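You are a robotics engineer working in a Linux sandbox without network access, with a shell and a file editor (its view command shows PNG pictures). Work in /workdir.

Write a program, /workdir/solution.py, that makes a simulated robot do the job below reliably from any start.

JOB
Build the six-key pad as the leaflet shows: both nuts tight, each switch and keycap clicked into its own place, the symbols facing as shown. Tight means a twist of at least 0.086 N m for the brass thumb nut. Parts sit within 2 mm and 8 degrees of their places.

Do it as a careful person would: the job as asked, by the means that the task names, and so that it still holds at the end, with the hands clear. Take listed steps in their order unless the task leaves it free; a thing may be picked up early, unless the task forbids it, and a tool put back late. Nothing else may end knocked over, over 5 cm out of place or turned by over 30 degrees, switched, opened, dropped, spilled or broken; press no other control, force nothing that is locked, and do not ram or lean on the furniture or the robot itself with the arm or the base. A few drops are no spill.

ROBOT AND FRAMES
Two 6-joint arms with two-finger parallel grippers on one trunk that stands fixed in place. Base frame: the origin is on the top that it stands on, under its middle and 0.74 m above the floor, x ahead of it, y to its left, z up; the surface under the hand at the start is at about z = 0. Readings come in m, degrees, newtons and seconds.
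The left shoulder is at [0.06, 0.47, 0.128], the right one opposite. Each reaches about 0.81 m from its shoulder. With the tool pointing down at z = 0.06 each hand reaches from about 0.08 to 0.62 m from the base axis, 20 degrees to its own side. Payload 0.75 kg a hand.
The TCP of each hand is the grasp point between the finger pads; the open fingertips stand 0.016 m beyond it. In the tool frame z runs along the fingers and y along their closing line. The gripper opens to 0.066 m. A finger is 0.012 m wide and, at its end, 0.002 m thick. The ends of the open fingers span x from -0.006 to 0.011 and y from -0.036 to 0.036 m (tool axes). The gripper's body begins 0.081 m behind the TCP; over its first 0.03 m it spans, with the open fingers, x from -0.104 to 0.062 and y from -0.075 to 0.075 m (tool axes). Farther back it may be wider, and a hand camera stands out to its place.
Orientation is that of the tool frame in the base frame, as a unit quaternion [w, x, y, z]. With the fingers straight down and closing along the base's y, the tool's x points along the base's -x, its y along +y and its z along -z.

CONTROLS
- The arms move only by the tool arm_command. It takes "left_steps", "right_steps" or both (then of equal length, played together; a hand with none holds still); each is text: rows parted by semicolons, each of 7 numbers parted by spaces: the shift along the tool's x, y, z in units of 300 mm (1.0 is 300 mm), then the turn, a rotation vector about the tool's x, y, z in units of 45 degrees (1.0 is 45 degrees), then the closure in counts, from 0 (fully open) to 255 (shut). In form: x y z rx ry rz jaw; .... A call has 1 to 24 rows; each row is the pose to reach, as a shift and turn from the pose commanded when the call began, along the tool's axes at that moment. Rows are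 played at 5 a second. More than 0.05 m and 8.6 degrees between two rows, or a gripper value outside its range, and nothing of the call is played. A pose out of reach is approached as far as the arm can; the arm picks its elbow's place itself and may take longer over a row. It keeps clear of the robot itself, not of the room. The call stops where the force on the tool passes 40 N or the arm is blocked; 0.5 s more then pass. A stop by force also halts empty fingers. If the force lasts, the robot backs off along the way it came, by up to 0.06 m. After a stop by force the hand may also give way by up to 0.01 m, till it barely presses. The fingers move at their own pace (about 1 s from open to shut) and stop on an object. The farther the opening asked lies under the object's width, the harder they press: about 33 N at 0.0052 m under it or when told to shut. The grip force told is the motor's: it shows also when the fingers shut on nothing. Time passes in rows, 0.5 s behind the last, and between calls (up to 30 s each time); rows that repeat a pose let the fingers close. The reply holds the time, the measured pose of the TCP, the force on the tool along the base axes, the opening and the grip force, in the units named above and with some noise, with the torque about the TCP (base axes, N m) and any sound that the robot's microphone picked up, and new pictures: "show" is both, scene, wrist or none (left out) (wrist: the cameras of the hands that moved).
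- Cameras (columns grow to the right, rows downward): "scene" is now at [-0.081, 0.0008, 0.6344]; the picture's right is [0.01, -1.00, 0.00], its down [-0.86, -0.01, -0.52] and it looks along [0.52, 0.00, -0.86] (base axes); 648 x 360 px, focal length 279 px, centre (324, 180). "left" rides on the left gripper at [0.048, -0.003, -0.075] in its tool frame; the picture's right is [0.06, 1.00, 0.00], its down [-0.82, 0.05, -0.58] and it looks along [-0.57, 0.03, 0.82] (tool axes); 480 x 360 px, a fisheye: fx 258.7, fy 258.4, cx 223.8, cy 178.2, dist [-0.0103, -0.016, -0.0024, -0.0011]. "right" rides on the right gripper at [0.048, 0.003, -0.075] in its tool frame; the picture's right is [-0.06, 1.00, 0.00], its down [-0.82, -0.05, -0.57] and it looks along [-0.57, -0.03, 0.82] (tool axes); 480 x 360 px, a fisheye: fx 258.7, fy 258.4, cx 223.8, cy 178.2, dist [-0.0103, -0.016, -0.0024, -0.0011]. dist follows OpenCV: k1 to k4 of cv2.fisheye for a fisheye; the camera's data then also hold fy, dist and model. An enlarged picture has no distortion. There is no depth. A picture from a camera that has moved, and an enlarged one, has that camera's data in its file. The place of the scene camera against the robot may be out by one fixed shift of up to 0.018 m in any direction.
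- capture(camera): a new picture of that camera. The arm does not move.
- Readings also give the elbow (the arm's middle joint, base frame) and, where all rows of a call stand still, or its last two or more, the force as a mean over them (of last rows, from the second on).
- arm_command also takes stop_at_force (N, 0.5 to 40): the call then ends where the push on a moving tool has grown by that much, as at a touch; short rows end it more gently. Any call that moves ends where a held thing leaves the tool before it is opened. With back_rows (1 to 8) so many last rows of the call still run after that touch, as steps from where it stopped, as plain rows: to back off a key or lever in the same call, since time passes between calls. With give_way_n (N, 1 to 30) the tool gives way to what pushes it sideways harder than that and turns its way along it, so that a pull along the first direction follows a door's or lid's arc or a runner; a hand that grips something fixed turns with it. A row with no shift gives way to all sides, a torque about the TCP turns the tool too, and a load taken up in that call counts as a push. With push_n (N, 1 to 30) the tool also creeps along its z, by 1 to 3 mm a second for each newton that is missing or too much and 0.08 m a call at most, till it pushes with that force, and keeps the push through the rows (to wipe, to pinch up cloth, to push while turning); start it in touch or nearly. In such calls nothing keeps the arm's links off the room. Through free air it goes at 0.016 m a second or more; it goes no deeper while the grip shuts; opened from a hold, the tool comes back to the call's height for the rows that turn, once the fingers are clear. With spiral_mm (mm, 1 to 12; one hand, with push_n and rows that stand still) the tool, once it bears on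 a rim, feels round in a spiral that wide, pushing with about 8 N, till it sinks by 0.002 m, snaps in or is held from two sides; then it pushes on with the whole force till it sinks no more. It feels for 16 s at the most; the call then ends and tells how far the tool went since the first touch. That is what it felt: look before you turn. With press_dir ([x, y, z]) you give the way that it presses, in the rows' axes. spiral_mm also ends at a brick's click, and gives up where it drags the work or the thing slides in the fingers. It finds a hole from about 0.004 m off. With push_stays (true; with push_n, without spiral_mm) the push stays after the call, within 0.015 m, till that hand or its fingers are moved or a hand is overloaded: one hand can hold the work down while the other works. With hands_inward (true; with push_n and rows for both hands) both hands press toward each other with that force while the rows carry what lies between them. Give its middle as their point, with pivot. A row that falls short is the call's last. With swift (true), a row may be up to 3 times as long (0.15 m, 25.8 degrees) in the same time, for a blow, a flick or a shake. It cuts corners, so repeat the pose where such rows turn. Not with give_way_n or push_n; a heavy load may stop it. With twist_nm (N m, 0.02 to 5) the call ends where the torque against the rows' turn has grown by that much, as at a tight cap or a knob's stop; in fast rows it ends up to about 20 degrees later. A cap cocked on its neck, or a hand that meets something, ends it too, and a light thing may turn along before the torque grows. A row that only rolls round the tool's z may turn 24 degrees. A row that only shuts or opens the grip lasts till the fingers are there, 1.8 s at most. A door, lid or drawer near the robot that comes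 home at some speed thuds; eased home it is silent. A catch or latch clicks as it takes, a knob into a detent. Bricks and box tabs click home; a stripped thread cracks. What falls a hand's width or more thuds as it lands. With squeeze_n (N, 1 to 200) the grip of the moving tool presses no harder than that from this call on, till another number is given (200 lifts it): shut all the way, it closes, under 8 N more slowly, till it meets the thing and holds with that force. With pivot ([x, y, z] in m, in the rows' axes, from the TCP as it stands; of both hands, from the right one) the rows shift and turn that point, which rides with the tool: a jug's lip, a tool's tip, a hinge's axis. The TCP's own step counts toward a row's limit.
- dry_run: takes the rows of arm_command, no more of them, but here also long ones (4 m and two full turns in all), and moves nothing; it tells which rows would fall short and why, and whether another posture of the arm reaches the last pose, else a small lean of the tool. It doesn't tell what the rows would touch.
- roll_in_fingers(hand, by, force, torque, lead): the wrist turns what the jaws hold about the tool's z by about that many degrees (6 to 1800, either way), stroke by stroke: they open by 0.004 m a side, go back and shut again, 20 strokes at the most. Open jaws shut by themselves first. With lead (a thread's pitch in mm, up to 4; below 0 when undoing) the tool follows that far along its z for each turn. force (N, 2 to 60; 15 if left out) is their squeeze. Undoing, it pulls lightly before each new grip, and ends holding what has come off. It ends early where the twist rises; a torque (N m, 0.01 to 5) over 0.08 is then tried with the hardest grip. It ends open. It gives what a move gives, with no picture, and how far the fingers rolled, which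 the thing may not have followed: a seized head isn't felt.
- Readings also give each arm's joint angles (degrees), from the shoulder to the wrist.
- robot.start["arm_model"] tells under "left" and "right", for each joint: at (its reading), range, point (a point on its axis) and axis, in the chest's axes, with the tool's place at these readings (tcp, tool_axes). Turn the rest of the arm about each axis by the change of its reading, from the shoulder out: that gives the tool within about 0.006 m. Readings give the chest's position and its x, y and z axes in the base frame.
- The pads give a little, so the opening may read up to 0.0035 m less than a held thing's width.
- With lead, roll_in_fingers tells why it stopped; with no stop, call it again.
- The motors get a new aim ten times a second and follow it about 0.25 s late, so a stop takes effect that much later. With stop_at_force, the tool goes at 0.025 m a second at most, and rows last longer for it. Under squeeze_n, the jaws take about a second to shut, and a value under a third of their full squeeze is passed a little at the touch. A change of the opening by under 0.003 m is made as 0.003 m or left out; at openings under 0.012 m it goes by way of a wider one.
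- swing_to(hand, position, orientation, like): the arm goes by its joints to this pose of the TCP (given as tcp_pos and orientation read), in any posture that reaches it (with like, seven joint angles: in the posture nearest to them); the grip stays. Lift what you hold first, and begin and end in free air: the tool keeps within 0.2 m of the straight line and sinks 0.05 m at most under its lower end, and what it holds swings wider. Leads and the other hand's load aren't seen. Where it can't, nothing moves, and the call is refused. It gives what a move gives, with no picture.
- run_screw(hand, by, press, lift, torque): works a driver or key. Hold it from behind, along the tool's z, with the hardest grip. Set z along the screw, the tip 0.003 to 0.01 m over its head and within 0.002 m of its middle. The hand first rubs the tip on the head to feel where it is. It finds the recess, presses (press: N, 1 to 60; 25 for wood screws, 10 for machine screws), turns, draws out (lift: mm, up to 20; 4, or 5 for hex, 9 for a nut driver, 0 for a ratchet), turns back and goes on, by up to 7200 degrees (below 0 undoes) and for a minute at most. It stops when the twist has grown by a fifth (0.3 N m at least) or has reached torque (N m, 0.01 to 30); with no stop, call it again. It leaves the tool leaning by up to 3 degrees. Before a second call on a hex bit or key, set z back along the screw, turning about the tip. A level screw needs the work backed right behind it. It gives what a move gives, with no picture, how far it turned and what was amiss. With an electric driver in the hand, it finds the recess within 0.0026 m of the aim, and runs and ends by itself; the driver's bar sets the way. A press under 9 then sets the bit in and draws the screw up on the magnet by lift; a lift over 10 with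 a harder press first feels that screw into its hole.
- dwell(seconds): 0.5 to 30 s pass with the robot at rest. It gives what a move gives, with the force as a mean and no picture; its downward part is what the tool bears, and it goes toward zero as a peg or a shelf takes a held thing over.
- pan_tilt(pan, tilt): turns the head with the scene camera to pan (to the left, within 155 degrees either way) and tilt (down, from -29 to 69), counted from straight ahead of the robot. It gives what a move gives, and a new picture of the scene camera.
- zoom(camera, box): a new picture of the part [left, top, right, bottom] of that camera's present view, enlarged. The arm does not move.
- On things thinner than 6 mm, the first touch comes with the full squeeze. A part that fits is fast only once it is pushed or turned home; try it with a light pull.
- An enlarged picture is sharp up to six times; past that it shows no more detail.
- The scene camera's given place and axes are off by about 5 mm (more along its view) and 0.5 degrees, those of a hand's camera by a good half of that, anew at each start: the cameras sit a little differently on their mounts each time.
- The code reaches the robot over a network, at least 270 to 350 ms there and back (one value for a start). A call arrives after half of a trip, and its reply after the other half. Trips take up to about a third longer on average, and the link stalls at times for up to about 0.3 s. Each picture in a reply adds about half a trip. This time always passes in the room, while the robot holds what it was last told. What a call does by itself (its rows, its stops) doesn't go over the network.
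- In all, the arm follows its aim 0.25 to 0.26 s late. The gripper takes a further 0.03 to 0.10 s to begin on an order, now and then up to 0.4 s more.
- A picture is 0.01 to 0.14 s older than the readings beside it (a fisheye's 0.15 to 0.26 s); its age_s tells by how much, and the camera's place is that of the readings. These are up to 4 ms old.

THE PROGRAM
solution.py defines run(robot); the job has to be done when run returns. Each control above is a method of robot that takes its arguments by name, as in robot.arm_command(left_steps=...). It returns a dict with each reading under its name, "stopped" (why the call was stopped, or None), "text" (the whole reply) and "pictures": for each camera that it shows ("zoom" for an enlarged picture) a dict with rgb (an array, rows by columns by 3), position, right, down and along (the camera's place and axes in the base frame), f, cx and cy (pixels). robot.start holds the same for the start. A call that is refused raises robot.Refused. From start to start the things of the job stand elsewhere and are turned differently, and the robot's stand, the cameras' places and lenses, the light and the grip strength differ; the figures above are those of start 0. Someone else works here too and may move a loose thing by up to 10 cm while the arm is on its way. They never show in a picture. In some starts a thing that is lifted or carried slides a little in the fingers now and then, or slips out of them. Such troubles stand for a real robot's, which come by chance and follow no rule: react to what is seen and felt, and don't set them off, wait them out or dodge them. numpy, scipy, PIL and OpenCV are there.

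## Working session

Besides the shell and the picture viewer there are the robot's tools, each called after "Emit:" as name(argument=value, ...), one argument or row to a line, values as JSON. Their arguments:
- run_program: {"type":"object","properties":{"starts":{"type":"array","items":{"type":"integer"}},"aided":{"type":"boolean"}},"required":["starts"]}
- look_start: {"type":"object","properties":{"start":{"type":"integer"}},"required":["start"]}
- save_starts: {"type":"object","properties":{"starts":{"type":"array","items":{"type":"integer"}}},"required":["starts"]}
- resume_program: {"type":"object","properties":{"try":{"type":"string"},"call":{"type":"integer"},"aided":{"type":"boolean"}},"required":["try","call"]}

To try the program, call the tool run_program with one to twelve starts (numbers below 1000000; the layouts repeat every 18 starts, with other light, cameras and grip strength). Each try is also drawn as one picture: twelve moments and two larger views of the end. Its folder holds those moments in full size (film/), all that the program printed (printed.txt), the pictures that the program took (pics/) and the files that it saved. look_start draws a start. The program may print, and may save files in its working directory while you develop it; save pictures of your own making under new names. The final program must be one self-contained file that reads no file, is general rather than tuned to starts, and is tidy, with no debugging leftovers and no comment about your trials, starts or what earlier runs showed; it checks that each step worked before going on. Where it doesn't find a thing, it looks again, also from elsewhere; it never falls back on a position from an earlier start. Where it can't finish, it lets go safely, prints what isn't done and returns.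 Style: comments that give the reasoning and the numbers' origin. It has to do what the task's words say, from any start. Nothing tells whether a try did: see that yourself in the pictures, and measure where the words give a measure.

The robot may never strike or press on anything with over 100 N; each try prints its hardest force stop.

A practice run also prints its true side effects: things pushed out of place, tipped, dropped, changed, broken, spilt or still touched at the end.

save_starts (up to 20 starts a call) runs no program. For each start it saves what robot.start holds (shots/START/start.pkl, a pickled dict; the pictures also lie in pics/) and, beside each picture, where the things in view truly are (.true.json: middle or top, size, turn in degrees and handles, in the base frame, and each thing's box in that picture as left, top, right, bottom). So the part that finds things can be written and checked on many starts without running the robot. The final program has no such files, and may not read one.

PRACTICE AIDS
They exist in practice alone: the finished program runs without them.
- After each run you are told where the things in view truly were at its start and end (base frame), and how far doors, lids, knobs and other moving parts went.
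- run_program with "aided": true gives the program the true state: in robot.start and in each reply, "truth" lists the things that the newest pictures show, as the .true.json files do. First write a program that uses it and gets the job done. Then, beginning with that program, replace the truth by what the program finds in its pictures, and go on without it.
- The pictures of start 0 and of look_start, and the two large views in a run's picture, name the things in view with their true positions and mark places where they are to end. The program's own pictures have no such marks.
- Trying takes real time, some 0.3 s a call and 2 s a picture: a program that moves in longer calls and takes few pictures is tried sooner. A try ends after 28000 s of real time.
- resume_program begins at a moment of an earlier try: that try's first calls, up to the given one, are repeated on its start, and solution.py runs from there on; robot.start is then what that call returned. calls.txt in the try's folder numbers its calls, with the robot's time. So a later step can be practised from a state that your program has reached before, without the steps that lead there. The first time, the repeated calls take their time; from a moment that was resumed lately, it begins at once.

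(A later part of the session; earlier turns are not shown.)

```bash
cd /workdir; cat src/a_geometry.py src/b_shapes.py
```

```text
import copy
from contextlib import suppress
from functools import partial
from itertools import islice, product

import cv2
import numpy as np
from scipy.optimize import linear_sum_assignment
from scipy.spatial import ConvexHull
from scipy.spatial.transform import Rotation

MM = 1e-3
DEG = np.pi / 180


# ---------------------------------------------------------------- poses (4 x 4, metres)

def pose(R=None, p=None):
    T = np.eye(4)
    if R is not None:
        T[:3, :3] = R
    if p is not None:
        T[:3, 3] = p
    return T


def shift(x=0.0, y=0.0, z=0.0):
    return pose(p=(x, y, z))


def rotation(vector):
    return cv2.Rodrigues(np.array(vector, float))[0]


def turn(axis, degrees):
    return pose(rotation(np.eye(3)["xyz".index(axis)] * degrees * DEG))


def swivel(T, degrees):
    """A pose turned about the vertical through its own origin."""
    return pose(turn("z", degrees)[:3, :3] @ T[:3, :3], T[:3, 3])


def flat(T):
    """A pose laid level on the table."""
    return shift(*T[:2, 3]) @ turn("z", bearing(T[:3, 0]))


def inverse(T):
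    return pose(T[:3, :3].T, -T[:3, :3].T @ T[:3, 3])


def apply(T, points):
    return np.asarray(points) @ T[:3, :3].T + T[:3, 3]


def from_vector(x):
    """Pose from a shift and a rotation vector."""
    return pose(rotation(x[3:]), x[:3])


def to_vector(T):
    return np.r_[T[:3, 3], Rotation.from_matrix(T[:3, :3]).as_rotvec()]


def distance(A, B):
    return float(np.linalg.norm(A[:3, 3] - B[:3, 3]))


def angle(A, B):
    """Degrees between the orientations of two poses."""
    return float(np.arccos(np.clip((np.trace(A[:3, :3].T @ B[:3, :3]) - 1) / 2, -1, 1)) / DEG)


def tilt(T):
    """Degrees between a pose's z axis and the vertical."""
    return float(np.arccos(np.clip(T[2, 2], -1, 1)) / DEG)


def bearing(v):
    return float(np.arctan2(v[1], v[0]) / DEG)


def wrap(degrees, period=360):
    return (degrees + period / 2) % period - period / 2


def unit(v):
    return v / (np.linalg.norm(v, axis=-1, keepdims=True) + 1e-12)


def nearest_rotation(M):
    u, _, vt = np.linalg.svd(M)
    return u @ vt
from a_geometry import *


# ---------------------------------------------------------------- wire models

def rect(w, d, z, x=0.0, y=0.0):
    return np.array([[x + w / 2, y + d / 2, z], [x - w / 2, y + d / 2, z],
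                     [x - w / 2, y - d / 2, z], [x + w / 2, y - d / 2, z]])


def ring(r, z, x=0.0, y=0.0, n=24):
    a = np.arange(n) * 2 * np.pi / n
    return np.c_[x + r * np.cos(a), y + r * np.sin(a), np.full(n, z)]


class Shape:
    """What a camera can see of a thing: straight edges, and convex solids that hide edges.

    Built in millimetres, kept in metres. An edge is a row of its two ends and, on a round
    wall, the normals of the two facets beside it: such an edge shows only on the outline.
    """

    def __init__(self):
        self.edges = np.zeros((0, 12))
        self.solids, self.hulls = [], []      # each solid's planes, and its corners
        self.corners = np.zeros((0, 3))

    @property
    def radius(self):
        return np.linalg.norm(self.edges[:, :3], axis=1).max()

    def line(self, a, b, normals=(0,) * 6):
        self.edges = np.r_[self.edges, [np.r_[np.multiply(a, MM), np.multiply(b, MM), normals]]]
        return self

    def loop(self, points):
        for a, b in zip(points, np.roll(points, -1, 0)):
            self.line(a, b)
        return self

    def solid(self, *outlines):
        points = np.concatenate(outlines) * MM
        self.solids.append(np.unique(ConvexHull(points).equations.round(7), axis=0))
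        self.hulls.append(points)
        self.corners = np.r_[self.corners, points]
        return self

    def prism(self, low, high, smooth=False, loops=(True, True)):
        self.solid(low, high)
        for outline, drawn in zip((low, high), loops):
            if drawn:
                self.loop(outline)
        n = unit(np.cross(np.roll(low, -1, 0) - low, high - low))
        for i in range(len(low)):
            self.line(low[i], high[i], np.r_[n[i - 1], n[i]] if smooth else (0,) * 6)
        return self

    def box(self, w, d, bottom, top, x=0.0, y=0.0, loops=(True, True)):
        return self.prism(rect(w, d, bottom, x, y), rect(w, d, top, x, y), loops=loops)

    def add(self, other, T=np.eye(4), edges=True):
        """Joins another shape at pose T; without its edges it only hides things."""
        R = T[:3, :3]
        if edges:
            e = other.edges
            moved = np.c_[apply(T, e[:, :3]), apply(T, e[:, 3:6]), e[:, 6:9] @ R.T, e[:, 9:] @ R.T]
            self.edges = np.r_[self.edges, moved]
            self.corners = np.r_[self.corners, apply(T, other.corners)]
        self.solids += [planes @ inverse(T) for planes in other.solids]
        return self

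    def hides(self, points, eye):
        """Which of the points are hidden from the eye (both in the shape's frame)."""
        hidden = np.zeros(len(points), bool)
        for planes in self.solids:
            # Clip each line of sight against the solid, shrunk so that its own edges stay out.
            depth = points @ planes[:, :3].T + planes[:, 3] + 0.06 * MM
            rate = (eye - points) @ planes[:, :3].T
            rate[np.abs(rate) < 1e-12] = 1e-12
            t = -depth / rate
            hidden |= np.where(rate < 0, t, 0).max(1).clip(0) < np.where(rate > 0, t, 1).min(1).clip(None, 1)
        return hidden

    def samples(self, step):
        """Points along all edges, no more than `step` apart."""
        return np.concatenate([np.linspace(a, b, int(np.linalg.norm(a - b) / step) + 2)[1:]
                               for a, b in zip(self.edges[:, :3], self.edges[:, 3:6])])

    def clearance(self, points):
        """How far each point stays outside the solids, at least; negative inside one."""
        return np.min([(points @ planes[:, :3].T + planes[:, 3]).max(1) for planes in self.solids], axis=0)


# All sizes (mm) were measured by fitting these models to enlarged hand-camera pictures.
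# The pad's frame: origin under the base's middle, x along the row of keys, orange stripe at -y.
STUD_X = (-75.0, 75.0)
KEY_X = tuple(19.0 * (i - 2.5) for i in range(6))
DECK_Z, SEAT_Z, STUD_TOP = 15.0, 19.0, 31.0
BOARD_THICK, PLATE_THICK, NUT_HEIGHT, CAP_HEIGHT = 1.6, 5.0, 12.0, 11.0
HOUSING_TOP, STEM_TOP = 6.65, 10.93
PLATE_TOP = SEAT_Z + BOARD_THICK + PLATE_THICK


def rounded(w, d, r, z):
    arc = ring(r, 0, n=16)
    return np.array([corner + arc[(4 * i + k) % 16]
                     for i, corner in enumerate(rect(w - 2 * r, d - 2 * r, z)) for k in range(5)])


def base_shape():
    foot, rim, deck = rounded(189.8, 83.9, 8, 1), rounded(189.8, 83.9, 8, 12), rounded(186.2, 80.1, 6.5, DECK_Z)
    s = Shape().solid(foot, rim, deck)
    # The chamfer's edges count only against the table: the near ones are faint and mislead.
    for i in range(len(rim)):
        wall, chamfer = (unit(np.cross(rim[i] - rim[i - 1], up)) for up in ((0, 0, 1), deck[i] - rim[i]))
        s.line(rim[i - 1], rim[i], np.r_[wall, chamfer]).line(deck[i - 1], deck[i], np.r_[chamfer, 0, 0, 1])
    for y in (-9, 9):
        s.box(120, 3.1, DECK_Z, 18.7, y=y)
    for x in STUD_X:
        s.prism(ring(6.03, DECK_Z, x, n=6), ring(6.03, 18.9, x, n=6))
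        s.prism(ring(2.05, SEAT_Z, x, n=12), ring(2.05, STUD_TOP - 1.1, x, n=12), True, (False, False))
        s.prism(ring(2.05, STUD_TOP - 1.1, x, n=12), ring(1.22, STUD_TOP, x, n=12), True, (False, True))
    return s.loop(rect(170.2, 5.15, DECK_Z + 0.05, y=-33.95))


def rings_shape(places):
    """The circuit board's holes with their gilt rings."""
    s = Shape()
    for x in places:
        s.loop(ring(4.1, BOARD_THICK, x, n=16)).loop(ring(2.3 if x in STUD_X else 2.16, BOARD_THICK, x, n=16))
    return s


def board_shape():
    top = BOARD_THICK
    s = rings_shape(STUD_X + KEY_X).solid(rect(170, 32, 0), rect(170, 32, top))
    s.solid(rect(34, 20, 0, -43, 24), rect(34, 20, top, -43, 24))      # the tab
    s.solid(rect(28, 13, top, -43, 27), rect(28, 13, 5, -43, 27))      # the socket and the chip on it
    s.solid(rect(110, 8, -1.8), rect(110, 8, 0))                       # the switches' sockets underneath
    outline = np.array([(85, 16), (-26, 16), (-26, 34), (-60, 34), (-60, 16), (-85, 16), (-85, -16), (85, -16)])
    for z in (0, top):
        s.loop(np.c_[outline, np.full(8, z)])
    return s


def plate_shape():
    top, hole = PLATE_THICK, 14.24
    s = Shape().box(170, 32, 0, top)
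    for x in STUD_X:
        s.loop(ring(2.2, top, x, n=16))
    for x in KEY_X:
        s.loop(rect(hole, hole, top, x))
    # The holes can be seen through: only two rails and the bars between them hide anything.
    ends = np.r_[-85, np.add.outer(KEY_X, (-hole / 2, hole / 2)).ravel(), 85].reshape(-1, 2)
    bars = [(b - a, 32, (a + b) / 2, 0) for a, b in ends] + [(170, 16 - hole / 2, 0, y * (8 + hole / 4)) for y in (-1, 1)]
    s.solids = [Shape().box(w, d, 0, top, x, y).solids[0] for w, d, x, y in bars]
    return s


def nut_shape():
    s = Shape().prism(ring(9, 3), ring(9, NUT_HEIGHT), True).loop(ring(2.42, NUT_HEIGHT, n=16))
    return s.solid(ring(4, 0, n=8), ring(4, 3, n=8))


def plus(long, short, z):
    a, b = long / 2, short / 2
    return np.array([(x * c - y * s, x * s + y * c, z) for c, s in ((1, 0), (0, 1), (-1, 0), (0, -1))
                     for x, y in ((a, -b), (a, b), (b, b))])


def switch_shape():
    """Origin in the middle of the flange's underside, which comes to lie on the plate."""
    s = Shape().prism(ring(1.25, -7.9, n=12), ring(1.82, -5.05, n=12), True, (False, False))
    s.prism(rect(12.24, 12.24, -5.05), rect(14, 14, -3.27), loops=(True, False))
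    s.box(14, 14, -3.27, 0, loops=(False, False)).box(15.62, 15.62, 0.04, 1.07, loops=(True, False))
    s.prism(rect(14.75, 14.75, 1.07), rect(13.46, 13.46, HOUSING_TOP))
    s.loop(rect(6.72, 6.72, HOUSING_TOP + 0.2)).loop(plus(4, 1.35, STEM_TOP))
    for w, d in ((4, 1.35), (1.35, 4)):
        s.prism(rect(w, d, HOUSING_TOP), rect(w, d, STEM_TOP), True, (False, False))
    return s


def triangle(back, point):
    return np.array([(back, -3.83, 0), (point, 0, 0), (back, 3.83, 0)])


def cap_shape(symbol=()):
    s = Shape().prism(rect(17.8, 17.8, 0), rect(15.5, 15.5, CAP_HEIGHT))
    for outline in symbol:
        s.loop(outline + (0, 0, CAP_HEIGHT + 0.1))
    return s


SYMBOLS = {"white": [triangle(4.97, 0), triangle(0, -4.97)],
           "teal": [triangle(-2.94, 4.43)],
           "grey": [triangle(-4.97, 0), triangle(0, 4.97)],
           "orange": [rect(6.44, 6.44, 0)],
           "black": [rect(8.8, 2.08, 0)],
           "pink": [plus(8.8, 2.08, 0)]}


def tray_shape():
    s = Shape().box(134, 84, 0, 12)
    for x in (-46, 0, 46):
        s.loop(rect(14.4, 14.4, 12, x, -24)).loop(rect(14.4, 14.4, 12, x, 24))
    return s


def stand_shape():
    s = Shape().box(129, 50, 0, 3, loops=(False, True))
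    for x in (-57.5, 57.5):
        s.box(7.7, 49.5, 3, 14, x, loops=(False, True))
    return s


def leaflet_shape():
    """An A3 card that leans back by 30 degrees; origin in the middle of its foot, x to its back."""
    face = np.array([(0, 211, 0), (0, -211, 0), (151, -211, 261.5), (151, 211, 261.5)])
    return Shape().loop(face).solid(face, face[:2] + (200, 0, 0))


# The tool's frame has its origin between the very ends of the fingers, as found by touching the table.

def both_fingers(gap, *points):
    """Points of a finger (y outward from its pad) on both sides, at an opening of `gap` mm."""
    return [np.array([(x, side * (gap / 2 + y), z) for x, y, z in points]) for side in (-1, 1)]


def finger_shape(gap):
    """The fingers' outline near their tips, as the hand's camera sees it."""
    s = Shape()
    for front, outer, rear, knee, root in both_fingers(gap, (4.5, 0.17, 1.8), (4.5, 1.74, 1.8), (-4.82, -0.12, 0.06),
                                                       (9.73, 11.5, -22.5), (-15.7, 2.94, -29.5)):
        s.line(front, rear).line(front, outer).line(outer, knee).line(rear, root)
    return s


def finger_screen(gap):
    """What the fingers hide from the hand's camera, with about 0.4 mm to spare."""
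    s = Shape()
    for points in both_fingers(gap, (5.7, -0.3, 0.4), (5.7, 2.1, 0.4), (-5.2, -0.5, 0.4), (-5.2, 2.5, 0.4),
                               (18, 27, -60), (18, 5, -60), (-33, 7, -75), (-33, 45, -75)):
        s.solid(points)
    for points in both_fingers(gap, (23, 8, -56), (23, 36, -56), (27, 8, -70), (27, 36, -70),
                               (-28, 8, -95), (-28, 50, -95)):
        s.solid(points)
    return s


def finger_body():
    """Points on the hull of the finger at +y, with the jaws shut."""
    s = Shape()
    sections = [np.array([(front, inner, z), (rear, inner, z), (rear, outer, z), ((front + rear) / 2, outer, z),
                          (front, outer, z)])
                for z, rear, front, inner, outer in ((0, -5.5, 5.5, 0, 2), (-25, -15, 12, 2, 13), (-70, -33, 29, 6, 30))]
    tip = Shape().prism(sections[0], sections[1], loops=(True, False))
    return np.r_[tip.samples(2.5 * MM), s.prism(sections[1], sections[2]).samples(8 * MM)]


def gripper_body():
    """Points on the rail, the camera and the bracket opposite it."""
    s = Shape().box(68, 152, -122, -92, -2).box(34, 30, -112, -84, 47).box(80, 52, -145, -108, -70)
    return s.samples(12 * MM)
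```

```bash
cd /workdir; cat src/c_vision.py src/d_arm.py src/e_things.py
```

```text
from b_shapes import *


# ---------------------------------------------------------------- pictures and model fitting

class Picture:
    """A camera's picture with its lens; `pose` is the camera's pose in the robot's base frame."""

    def __init__(self, data):
        self.rgb = data["rgb"]
        self.height, self.width = self.rgb.shape[:2]
        axes = np.stack([data["right"], data["down"], data["along"]], 1)
        self.pose = pose(nearest_rotation(axes), data["position"])
        self.focal = np.array([data["f"], data.get("fy", data["f"])])
        self.centre = np.array([data["cx"], data["cy"]]) - 0.5      # pixel middles count from 0.5
        self.fisheye = data.get("dist")
        self.smooth = cv2.GaussianBlur(self.rgb.astype(np.float32), (0, 0), 1.0)

    def around(self, point, radius):
        """The part of this picture that lies within `radius` (m) of a point."""
        middle, half = self.project(point)[0], radius / self.grain(point)
        (u0, v0), (u1, v1) = np.clip([middle - half, middle + half], 0, (self.width, self.height)).astype(int)
        part = copy.copy(self)
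        part.rgb, part.smooth = self.rgb[v0:v1, u0:u1], self.smooth[v0:v1, u0:u1]
        part.height, part.width, part.centre = v1 - v0, u1 - u0, self.centre - (u0, v0)
        return part

    def grain(self, point):
        """Metres to a pixel at a point."""
        seen = apply(inverse(self.pose), point)
        return (seen[2] if self.fisheye is None else np.linalg.norm(seen)) / self.focal[0]

    def _bend(self, theta):
        return 1 + sum(k * theta ** (2 * i + 2) for i, k in enumerate(self.fisheye))

    def pixels(self, points):
        """Where points, given in the camera's frame, show."""
        if self.fisheye is None:
            return points[:, :2] / np.maximum(points[:, 2:], 1e-4) * self.focal + self.centre
        r = np.hypot(points[:, :1], points[:, 1:2]) + 1e-12
        theta = np.arctan2(r, points[:, 2:])
        return points[:, :2] / r * theta * self._bend(theta) * self.focal + self.centre

    def rays(self, pixels):
        m = (np.atleast_2d(pixels) - self.centre) / self.focal
        if self.fisheye is None:
            return unit(np.c_[m, np.ones(len(m))])
        bent = theta = np.linalg.norm(m, axis=1, keepdims=True) + 1e-12
        for _ in range(6):
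            theta = bent / self._bend(theta)
        return np.c_[m / bent * np.sin(theta), np.cos(theta)]

    def project(self, points):
        return self.pixels(apply(inverse(self.pose), np.atleast_2d(points)))

    def on_level(self, pixels, z):
        """Where the pixels' rays meet the level plane at height z."""
        rays = self.rays(pixels) @ self.pose[:3, :3].T
        return self.pose[:3, 3] + rays * ((z - self.pose[2, 3]) / np.minimum(rays[:, 2:], -1e-3))

    def inside(self, pixels, margin=3):
        return ((pixels > margin) & (pixels < np.array([self.width, self.height]) - 1 - margin)).all(1)


class Outline:
    """Points every few pixels along the edges of a shape at pose T that a picture shows."""

    def __init__(self, picture, shape, T, step=5.0, screen=None, clip=True):
        view = inverse(picture.pose) @ T
        eye, e = inverse(view)[:3, 3], shape.edges
        sight = eye - e[:, :3]
        sides = (e[:, 6:9] * sight).sum(1) * (e[:, 9:] * sight).sum(1)
        a, b = apply(view, e[:, :3]), apply(view, e[:, 3:6])
        length = np.linalg.norm(picture.pixels(a) - picture.pixels(b), axis=1).clip(0, 3000)
        # Carrying the remainder from edge to edge samples a ring of short edges evenly, too.
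        reach = np.cumsum(np.where(sides <= 0, length, 0))
        at = np.arange(step / 2, reach[-1], step)
        i = np.searchsorted(reach, at)
        along = e[i, 3:6] - e[i, :3]
        points = e[i, 3:6] - along * ((reach[i] - at) / length[i])[:, None]
        seen = apply(view, points)
        keep = (seen[:, 2] > 0.01) & (picture.inside(picture.pixels(seen)) | (not clip))
        keep[keep] = ~shape.hides(points[keep], eye)
        if screen is not None:
            keep[keep] = ~screen.hides(apply(T, points[keep]), picture.pose[:3, 3])
        self.picture, self.points, self.edge = picture, points[keep], i[keep]
        self.pixels = picture.pixels(seen[keep])
        self.tangents = unit(picture.pixels(apply(view, self.points + unit(along[keep]) * 1e-4)) - self.pixels)
        self.normals = self.tangents[:, ::-1] * (-1, 1)

    def match(self, radius):
        """Finds the picture's edge across each point, within `radius` pixels."""
        offsets = np.arange(-radius - 1, radius + 1.01, 0.5)
        profile = 0
        for slide in (-1.5, 0, 1.5):
            at = (self.pixels + self.tangents * slide)[:, None] + self.normals[:, None] * offsets[:, None]
            profile = profile + cv2.remap(self.picture.smooth, at.astype(np.float32), None, cv2.INTER_LINEAR,
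                                          borderMode=cv2.BORDER_REPLICATE) / 3
        # The grain grows with the root of the brightness, so slopes are judged against that.
        profile = profile * 4 / np.sqrt(profile.mean(1, keepdims=True) + 8)
        slope = np.linalg.norm(profile[:, 2:] - profile[:, :-2], axis=2)
        before, here, after, offsets = slope[:, :-2], slope[:, 1:-1], slope[:, 2:], offsets[2:-2]
        merit = ((here >= before) & (here >= after)) * here / (here + 3) * np.exp(-0.8 * (offsets / radius) ** 2)
        best = np.arange(len(merit)), merit.argmax(1)
        a, b, c = before[best], here[best], after[best]
        offset = offsets[best[1]] + 0.5 * np.clip(0.5 * (a - c) / np.minimum(a - 2 * b + c, -1e-6), -1, 1)
        self.found = self.pixels + self.normals * offset[:, None]
        self.weights = (merit[best] > 0) * (b > 0.8) * (b / (b + 2)) ** 2      # 0.8: the grain's slope

    def misfit(self, T):
        """Distances (pixels) to the found edges at pose T, and their change with a step of T."""
        view = inverse(self.picture.pose) @ T
        seen = apply(view, self.points)
        pixels = self.picture.pixels(seen)
        pull = np.stack([((self.picture.pixels(seen + axis * 1e-6) - pixels) * self.normals).sum(1) / 1e-6
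                         for axis in view[:3, :3].T], 1)
        return ((self.found - pixels) * self.normals).sum(1), np.c_[pull, np.cross(self.points, pull)]


class Fit:
    """A fitted pose, the share of the model's edges that the pictures confirm, and its information."""

    def __init__(self, T, share=0.0, count=0, information=np.zeros((6, 6))):
        self.pose, self.share, self.count, self.information = T, share, count, information


def near(metres, degrees):
    """A prior: the pose is about as guessed, on all axes or on each. Priors give standard deviations."""
    return lambda guess, T: to_vector(inverse(guess) @ T) / np.r_[np.ones(3) * metres, np.ones(3) * degrees * DEG]


def resting(metres, degrees):
    """A prior: height and tilt are about as guessed, place and turn on the table are free."""
    return lambda guess, T: np.r_[(T[:3, 3] - guess[:3, 3]) / (0.3, 0.3, metres),
                                  np.cross(T[2, :3], guess[2, :3]) / (degrees * DEG)]


def refine(picture, shape, T, prior, radii=(5, 3, 2, 2), screen=None):
    """Moves a shape from pose T till its edges lie on the picture's; prior(T) holds it back."""
    step = np.clip(shape.radius / picture.grain(T[:3, 3]) / 8, 2, 5)
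    for radius in radii:
        outline = Outline(picture, shape, T, step, screen)
        if len(outline.points) < 12:
            return Fit(T)
        outline.match(radius)
        found, known = outline.weights, prior(T)
        slope = np.stack([(prior(T @ from_vector(step * 1e-6)) - known) / 1e-6 for step in np.eye(6)], 1)
        for width in (0.5, 0.3, 0.2, 0.2):
            misfit, J = outline.misfit(T)
            # Neighbouring points share their errors, so ten of them count as one of 1 px.
            weights = 0.1 * found / (1 + (misfit / max(0.5, radius * width)) ** 2)
            information = J.T @ (J * weights[:, None])
            T = T @ from_vector(np.linalg.solve(information + slope.T @ slope + np.eye(6),
                                                J.T @ (misfit * weights) - slope.T @ prior(T)))
    return Fit(T, float(np.mean((np.abs(misfit) < 1) * np.minimum(1, found / 0.4))), len(found), information)


class EdgeMap:
    """A shrunken picture's edge strength in eight directions, to try many poses quickly."""

    def __init__(self, picture, shrink, reach, blind=None):
        self.picture, self.shrink, self.reach = picture, shrink, int(np.ceil(reach / shrink))
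        size = round(picture.width / shrink), round(picture.height / shrink)
        self.scale = np.divide(size, (picture.width, picture.height))
        small = cv2.resize(picture.rgb.astype(np.float32), size, interpolation=cv2.INTER_AREA)
        small = cv2.GaussianBlur(8 * np.sqrt(small + 8), (0, 0), 0.8)
        gx, gy = cv2.Sobel(small, -1, 1, 0) / 8, cv2.Sobel(small, -1, 0, 1) / 8
        xx, xy, yy = (gx * gx).sum(2), (gx * gy).sum(2), (gy * gy).sum(2)
        strength = np.sqrt(xx + yy)
        if blind is not None:
            strength *= 1 - cv2.resize(blind, size, interpolation=cv2.INTER_NEAREST)
        self.pad = 2 * self.reach + 1
        self.maps = []
        for a in np.arange(8) * np.pi / 4:
            agree = ((xx - yy) * np.cos(a) + 2 * xy * np.sin(a)) / (xx + yy + 1e-6)
            merit = np.maximum(agree, 0) ** 2 * strength ** 2 / (strength ** 2 + 2.0 ** 2)
            self.maps.append(np.pad(merit.astype(np.float32), self.pad, constant_values=0.1))

    def slide(self, shape, T, screen=None):
        """The best merit of the shape's outline when slid over the picture, and the pose for it."""
        outline = Outline(self.picture, shape, T, 2.5 * self.shrink, screen, clip=False)
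        r = self.reach
        at = np.round((outline.pixels + 0.5) * self.scale - 0.5).astype(int) + self.pad
        near = ((at >= r) & (at < np.array(self.maps[0].shape[::-1]) - r)).all(1)
        if near.sum() < 8:
            return 0.0, T
        bins = np.round(np.arctan2(outline.normals[:, 1], outline.normals[:, 0]) / (np.pi / 8)).astype(int) % 8
        total = sum(self.maps[k][v - r:v + r + 1, u - r:u + r + 1] for (u, v), k in zip(at[near], bins[near]))
        v, u = np.unravel_index(total.argmax(), total.shape)
        middle = apply(inverse(self.picture.pose) @ T, outline.points[near].mean(0))
        ray = self.picture.rays(self.picture.pixels(middle[None]) + (np.array([u, v]) - r) / self.scale)[0]
        step = self.picture.pose[:3, :3] @ (ray * middle[2] / ray[2] - middle)
        return float(total.max() / (near.sum() + 5)), shift(*step) @ T


def search(picture, shape, guesses, reach, detail, prior, screen=None, tries=3):
    """The best fit that starts within `reach` (m) of one of the guessed poses.

    `detail` (m) is how far a guess's outline may be off in form; it sets the coarseness.
    """
    grain = picture.grain(guesses[0][:3, 3])
    shrink = max(1.0, detail / grain)
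    edges = EdgeMap(picture, shrink, reach / grain)
    ranked = sorted(((*edges.slide(shape, guess, screen), guess) for guess in guesses), key=lambda found: -found[0])
    radii = [r for r in (16, 10, 6, 4) if r < 3.5 * shrink] + [3, 2, 2]
    return max((refine(picture, shape, T, partial(prior, guess), radii, screen) for _, T, guess in ranked[:tries]),
               key=lambda fit: fit.share)


def search_closely(picture, shape, guesses, reach, detail, prior, screen=None, tries=3):
    """A search, and finer ones around its result.

    Close parallel edges easily catch a fit a little too near, too far or too tilted.
    """
    fit = search(picture, shape, guesses, reach, detail, prior, screen, tries)
    prior = partial(prior, min(guesses, key=lambda T: angle(T, fit.pose)))
    step = 3 * picture.grain(fit.pose[:3, 3]) / shape.radius        # moves the outline by about three pixels
    edges = EdgeMap(picture, 2.0, 12)
    for _ in range(3):
        R, place = fit.pose[:3, :3], fit.pose[:3, 3]
        nearby = [pose(rotation(picture.pose[:3, 0] * tip * step) @ R, place + (place - picture.pose[:3, 3]) * away * step)
                  for away in range(-2, 3) for tip in (-2.7, 0, 2.7)]
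        ranked = sorted((edges.slide(shape, T, screen) for T in nearby), key=lambda found: -found[0])
        finer = max((refine(picture, shape, T, prior, (3, 2, 2), screen) for _, T in ranked[:4]), key=lambda found: found.share)
        if finer.share < fit.share + 0.015:
            break
        fit = finer
    return fit
from c_vision import *


# ---------------------------------------------------------------- the arm's geometry and its errors

JOINTS = [0, 1, 3, 4, 5, 6]             # the third of the seven readings is no joint
GIVE = np.array([0, 0.134, 0.118, 0, 0, 0])     # degrees that shoulder and elbow yield to 1 N m
DOWN = pose(np.diag([-1.0, 1.0, -1.0]))  # fingers down, camera looking along the base's x


def reading(reply, side):
    w, x, y, z = reply[side + "_orientation"]
    return pose(Rotation.from_quat([x, y, z, w]).as_matrix(), reply[side + "_tcp_pos"])


class Chain:
    """An arm's kinematics from robot.start["arm_model"]; joint angles are in degrees."""

    def __init__(self, start, side):
        model, chest = start["arm_model"][side], np.array(start["chest position"])
        self.at = np.array(model["at"])[JOINTS]
        self.limits = np.array(model["range"])[JOINTS]
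        self.points = np.array(model["point"])[JOINTS] + chest
        self.axes = unit(np.array(model["axis"])[JOINTS])
        self.home = pose(nearest_rotation(np.array(model["tool_axes"]).T), np.array(model["tcp"]) + chest)
        self.offsets, self.mount, self.flange = np.zeros(6), np.eye(4), np.eye(4)

    def frames(self, q):
        """The tool's pose, and a point on each joint's axis and that axis."""
        T, points, axes = self.mount, [], []
        for axis, point, a in zip(self.axes, self.points, (q + self.offsets - self.at) * DEG):
            points.append(T[:3, :3] @ point + T[:3, 3])
            axes.append(T[:3, :3] @ axis)
            R = rotation(axis * a)
            T = T @ pose(R, point - R @ point)
        return T @ self.home @ self.flange, np.array(points), np.array(axes)

    def tool(self, q):
        return self.frames(q)[0]

    def jacobian(self, q):
        T, points, axes = self.frames(q)
        return T, np.r_[np.cross(axes, T[:3, 3] - points).T, axes.T] * DEG

    def solve(self, goal, q):
        """The joint angles near q for a pose, or None."""
        for _ in range(25):
            T, J = self.jacobian(q)
            miss = np.r_[goal[:3, 3] - T[:3, 3], to_vector(goal @ inverse(T))[3:]]
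            if np.abs(miss).max() < 2e-6:
                return q
            step = np.linalg.solve(J.T @ J + 1e-10 * np.eye(6), J.T @ miss)
            q = q + step * min(1, 25 / np.abs(step).max())
        return None

    def loads(self, q):
        """Gravity's torque on each joint (N m), with guessed link masses."""
        T, points, axes = self.frames(q)
        middles = np.r_[(points[1:5] + points[2:6]) / 2, [apply(T, (0, 0, -0.09))]]
        weights = np.outer((0.8, 0.4, 0.35, 0.3, 0.6), (0, 0, -9.81))
        return np.array([np.cross(middles[max(j - 1, 0):] - points[j], weights[max(j - 1, 0):]).sum(0) @ axes[j]
                         for j in range(6)])

    def slack(self, q):
        """How far each joint sags under its order, and how far friction lets it trail (degrees).

        Both were fitted to the readings after some 250 free moves.
        """
        load = self.loads(q)
        return load * GIVE, (0.1, 0.1, 0.08, 0.18, 0.2, 0.18) + np.abs(load) * (0, 0.075, 0.075, 0, 0, 0)
from d_arm import *


# ---------------------------------------------------------------- the things of the job

class Trouble(Exception):
    """A step did not work out; the text says what was seen or felt."""


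class Jam(Exception):
    """Something is stuck so that going on would mean forcing it."""


class Thing:
    """Something on the table. `pose` is where it was last seen, and None while it is missing.

    A part has a `seat` in the pad's frame, and looks the same at so many `turns` about its z.
    """

    def __init__(self, name, shape, seat=None, turns=1):
        self.name, self.shape, self.seat, self.turns = name, shape, seat, turns
        self.pose, self.mounted = None, False
        self.fast = False       # it has clicked in, or has been screwed tight
        self.bad_grasps, self.bad_leads = [], []    # tool poses that failed; poses that a close look did not bear out

    def lying(self, x, y, yaw, tilted=0.0, level=0.0):
        T = shift(x, y) @ turn("z", yaw) @ turn("y", tilted)
        return shift(z=level - apply(T, self.shape.corners)[:, 2].min()) @ T

    def settled(self, T):
        """The pose that it tips into when it is let go at pose T on the bare table."""
        rest = min(self.rests, key=lambda rest: abs(rest - tilt(T)))
        R = rotation(unit(np.cross((0, 0, 1), T[:3, 2])) * (rest - tilt(T)) * DEG) @ T[:3, :3]
        T = pose(R, apply(T, self.middle) - R @ self.middle)
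        return shift(z=-apply(T, self.shape.corners)[:, 2].min()) @ T

    def like(self, T, other):
        """Of the poses that look the same as T, the one nearest to the other."""
        R = T[:3, :3].T @ other[:3, :3]
        yaw = bearing((R[0, 0] + R[1, 1], R[1, 0] - R[0, 1]))
        return T @ turn("z", yaw - wrap(yaw, 360 / self.turns))

    def facings(self, T):
        """The poses that only a symbol tells from T."""
        return [T]

    def standing(self, pad):
        """How far a part is beside its seat and above it, where that is worst."""
        seat = pad @ self.seat
        moved = apply(inverse(seat) @ self.like(self.pose, seat), self.marks) - self.marks
        return np.linalg.norm(moved[:, :2], axis=1).max(), moved[:, 2].max()

    def sits(self, pad, under, within=1.8 * MM):
        aside, height = self.standing(pad)
        return aside < within and -2 * MM < height < under

    def is_home(self, pad):
        return self.fast

    def by_seat(self, pad):
        """Whether it was last seen on its seat or just over it."""
        return self.pose is not None and distance(self.pose, pad @ self.seat) < self.entry + 4 * MM


# For each kind of part: its `width` (mm) between the jaws, their `squeeze` (N), and the tilts at
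# which it can lie (`rests`). Heights count from its seat: it meets its stud, hole or stem at `entry`
# and is lowered freely to `landing`; under `caught` it has gone in, and under `home` it is all the way.

class Board(Thing):
    """The fingertips may pinch it at `places` (x, y, the jaws' turn, width) and at `depths` (mm)."""

    width, squeeze, rests, home = 32.0, 25, (0.0,), 2.6 * MM      # the nuts draw it down the rest of the way
    middle, marks = (0, 0, 0), rect(150, 16, 0) * MM

    def __init__(self, name, shape, bottom, turns, places, depths):
        super().__init__(name, shape, shift(z=bottom * MM), turns)
        self.entry = (STUD_TOP - bottom) * MM
        self.landing, self.caught = self.entry - 5 * MM, self.entry - 2.5 * MM
        self.places, self.depths = places, depths
        # The plate looks the same end for end, yet takes switches only one way round. So it is
        # followed from how the kit is laid out, with the boards' fronts toward the robot.
        self.heading = turn("z", -90)

    def is_home(self, pad):
        return self.sits(pad, self.home)


class Piece(Thing):
    """A nut, switch or keycap. `paint` holds points of its faces that bear its colour.

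    To seat it, the fingertips reach down to its height `tips`; else they pinch it at its `middle`.
    """

    marks = rect(10, 10, 0) * MM

    def __init__(self, name, shape, seat, turns, colour):
        super().__init__(name, shape, seat, turns)
        self.colour = np.array(colour, float)

    def guesses(self, point, level, tilts):
        """Poses on a level at these tilts, turned every way, with the middle over a point."""
        poses = []
        for tilted in tilts:
            for yaw in range(0, 360 if tilted % 180 else self.repeat, 15):
                T = self.lying(0, 0, yaw, tilted, level)
                poses.append(shift(*(point - apply(T, self.middle))[:2]) @ T)
        return poses


class Nut(Piece):
    width, squeeze, rests, repeat = 18.0, 30, (0.0, 90.0, 180.0), 1
    entry, landing, caught, home = np.array([STUD_TOP - PLATE_TOP, 3.8, 5.0, 0.8]) * MM
    middle, tips, blank = (0, 0, 7.5 * MM), 4 * MM, nut_shape()
    paint = np.r_[ring(6, NUT_HEIGHT, n=12), ring(9, 8, n=12)] * MM


class Switch(Piece):
    width, squeeze, rests, repeat = 15.0, 25, (101.0, 32.0, 138.0), 90
    entry, landing, caught = np.array([4.9, 4.0, 2.3]) * MM
    middle, tips, blank = (0, 0, 0.6 * MM), 2.5 * MM, switch_shape()
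    paint = np.array([apply(turn("z", a), (7.02, y, 3.9)) for a in range(0, 360, 90) for y in range(-4, 5, 2)]) * MM


class Cap(Piece):
    width, squeeze, rests, repeat = 17.5, 25, (0.0, 96.5, 180.0), 90
    entry, landing, caught = np.array([STEM_TOP - HOUSING_TOP, 1.5, 2.5]) * MM
    middle, tips, blank = (0, 0, 5.5 * MM), 3 * MM, cap_shape()
    paint = np.r_[rect(12, 12, CAP_HEIGHT), ring(6.5, CAP_HEIGHT, n=4), ring(8.38, 5.5, n=4)] * MM
    face = np.array([(x, y, CAP_HEIGHT + 0.1) for x, y in product(np.linspace(-6, 6, 30), repeat=2)]) * MM

    def __init__(self, name, symbol, seat, turns, colour):
        super().__init__(name, cap_shape(symbol), seat, turns, colour)
        self.ink = np.array([any(cv2.pointPolygonTest(outline[:, :2].astype(np.float32), (x, y), False) > 0
                                 for outline in symbol) for x, y, _ in self.face / MM])

    def facings(self, T):
        return [T @ turn("z", yaw) for yaw in range(0, 360 // self.turns, 90)]


# Keys from left to right, as in the leaflet, with their colours where the table's grey is 100.
SWITCHES = {"red": (104, 33, 31), "yellow": (114, 94, 28), "blue": (32, 51, 94),
            "brown": (67, 41, 31), "green": (31, 79, 47), "purple": (69, 40, 87)}
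CAPS = {"white": (147, 141, 136), "teal": (27, 88, 86), "grey": (75, 76, 77),
        "orange": (137, 73, 30), "black": (27, 28, 27), "pink": (146, 98, 114)}
BRASS = (87, 61, 21)


def kit():
    """The parts in the order of the leaflet's steps, each with its seat in the pad's frame."""
    top = PLATE_TOP * MM
    # The board's tab, from x = -60 to -26, is in the jaws' way but can be pinched itself.
    across, tab = [(x, 0, 0, 32) for x in range(-56, 57, 14)], (-43, 27, 90, 34)
    parts = [Board("circuit board", board_shape(), SEAT_Z, 1, across[3:] + [tab], (-2, -1, 0)),
             Board("switch plate", plate_shape(), SEAT_Z + BOARD_THICK, 2, across, (1.2, 2.4, 3.5))]
    parts += [Nut(side + " thumb nut", Nut.blank, shift(x * MM, 0, top), 360, BRASS)
              for side, x in zip(("left", "right"), STUD_X)]
    parts += [Switch(name + " switch", Switch.blank, shift(x * MM, 0, top), 4, colour)
              for (name, colour), x in zip(SWITCHES.items(), KEY_X)]
    parts += [Cap(name + " keycap", SYMBOLS[name], shift(x * MM, 0, top + HOUSING_TOP * MM),
                  {"orange": 4, "black": 2, "pink": 4}.get(name, 1), colour)
              for (name, colour), x in zip(CAPS.items(), KEY_X)]
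    return parts


def robot_shape(start):
    """The robot's parts that stand on the table: both arms' feet and the camera's mast."""
    s = Shape().solid(ring(52, 0, n=12), ring(52, 50, n=12)).solid(ring(42, 50, n=12), ring(42, 92, n=12))
    s.solid(ring(21, 92, n=12), ring(24, 400, -70, n=12))
    for side in ("left", "right"):
        x, y, _ = Chain(start, side).points[0] / MM
        s.solid(*(np.r_[rect(204, 90, z, x, y), rect(90, 204, z, x, y)] for z in (0, 20)))
        s.solid(ring(68, 20, x, y, 12), ring(68, 85, x, y, 12))
        s.solid(*(rect(140, 110, z, x - 150, y) for z in (0, 70)))
    return s


class Room:
    """All that is known of the table and the things on it."""

    def __init__(self, start):
        self.robot = Thing("robot", robot_shape(start))
        self.robot.pose = np.eye(4)
        self.leaflet, self.tray = Thing("leaflet", leaflet_shape()), Thing("tray", tray_shape(), turns=2)
        self.stands = [Thing("stand", stand_shape(), turns=2) for _ in range(2)]
        self.base, self.parts = Thing("base", base_shape()), kit()

    def things(self, *but):
        for part in self.parts:
            if part.mounted and self.base.pose is not None:
                part.pose = self.base.pose @ part.seat
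        everything = [self.robot, self.leaflet, self.tray, *self.stands, self.base, *self.parts]
        return [thing for thing in everything if thing.pose is not None and thing not in but]

    def pad(self, base=True, keys=True):
        """The base with what has been mounted on it, as one shape.

        The plate has about 1 mm of play on the studs, so a close look uses the base's edges or those of
        the plate's top and the keys. The layers between would give rows of like-looking edges.
        """
        shape = Shape()
        for part in self.parts:
            if part.mounted:
                shape.add(part.shape, part.seat, edges=keys and not isinstance(part, Nut))
        shape.edges = shape.edges[shape.edges[:, [2, 5]].min(1) > (PLATE_TOP - 0.1) * MM]
        return shape.add(self.base.shape, edges=base)

    def screen(self, point, radius, *but):
        """What may hide something within `radius` of a point."""
        screen = Shape()
        for thing in self.things(*but):
            if thing.shape.clearance(apply(inverse(thing.pose), [point]))[0] < radius + 0.04:
                screen.add(thing.shape, thing.pose, edges=False)
        return screen

    def clearance(self, points, *but, limit=0.03):
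        """How far each point stays from all things but the given ones, up to `limit`."""
        gaps = np.full(len(points), limit)
        for thing in self.things(*but):
            local = apply(inverse(thing.pose), points)
            corners = thing.shape.corners
            close = ((local > corners.min(0) - limit) & (local < corners.max(0) + limit)).all(1)
            if close.any():
                gaps[close] = np.minimum(gaps[close], thing.shape.clearance(local[close]))
        return gaps
```

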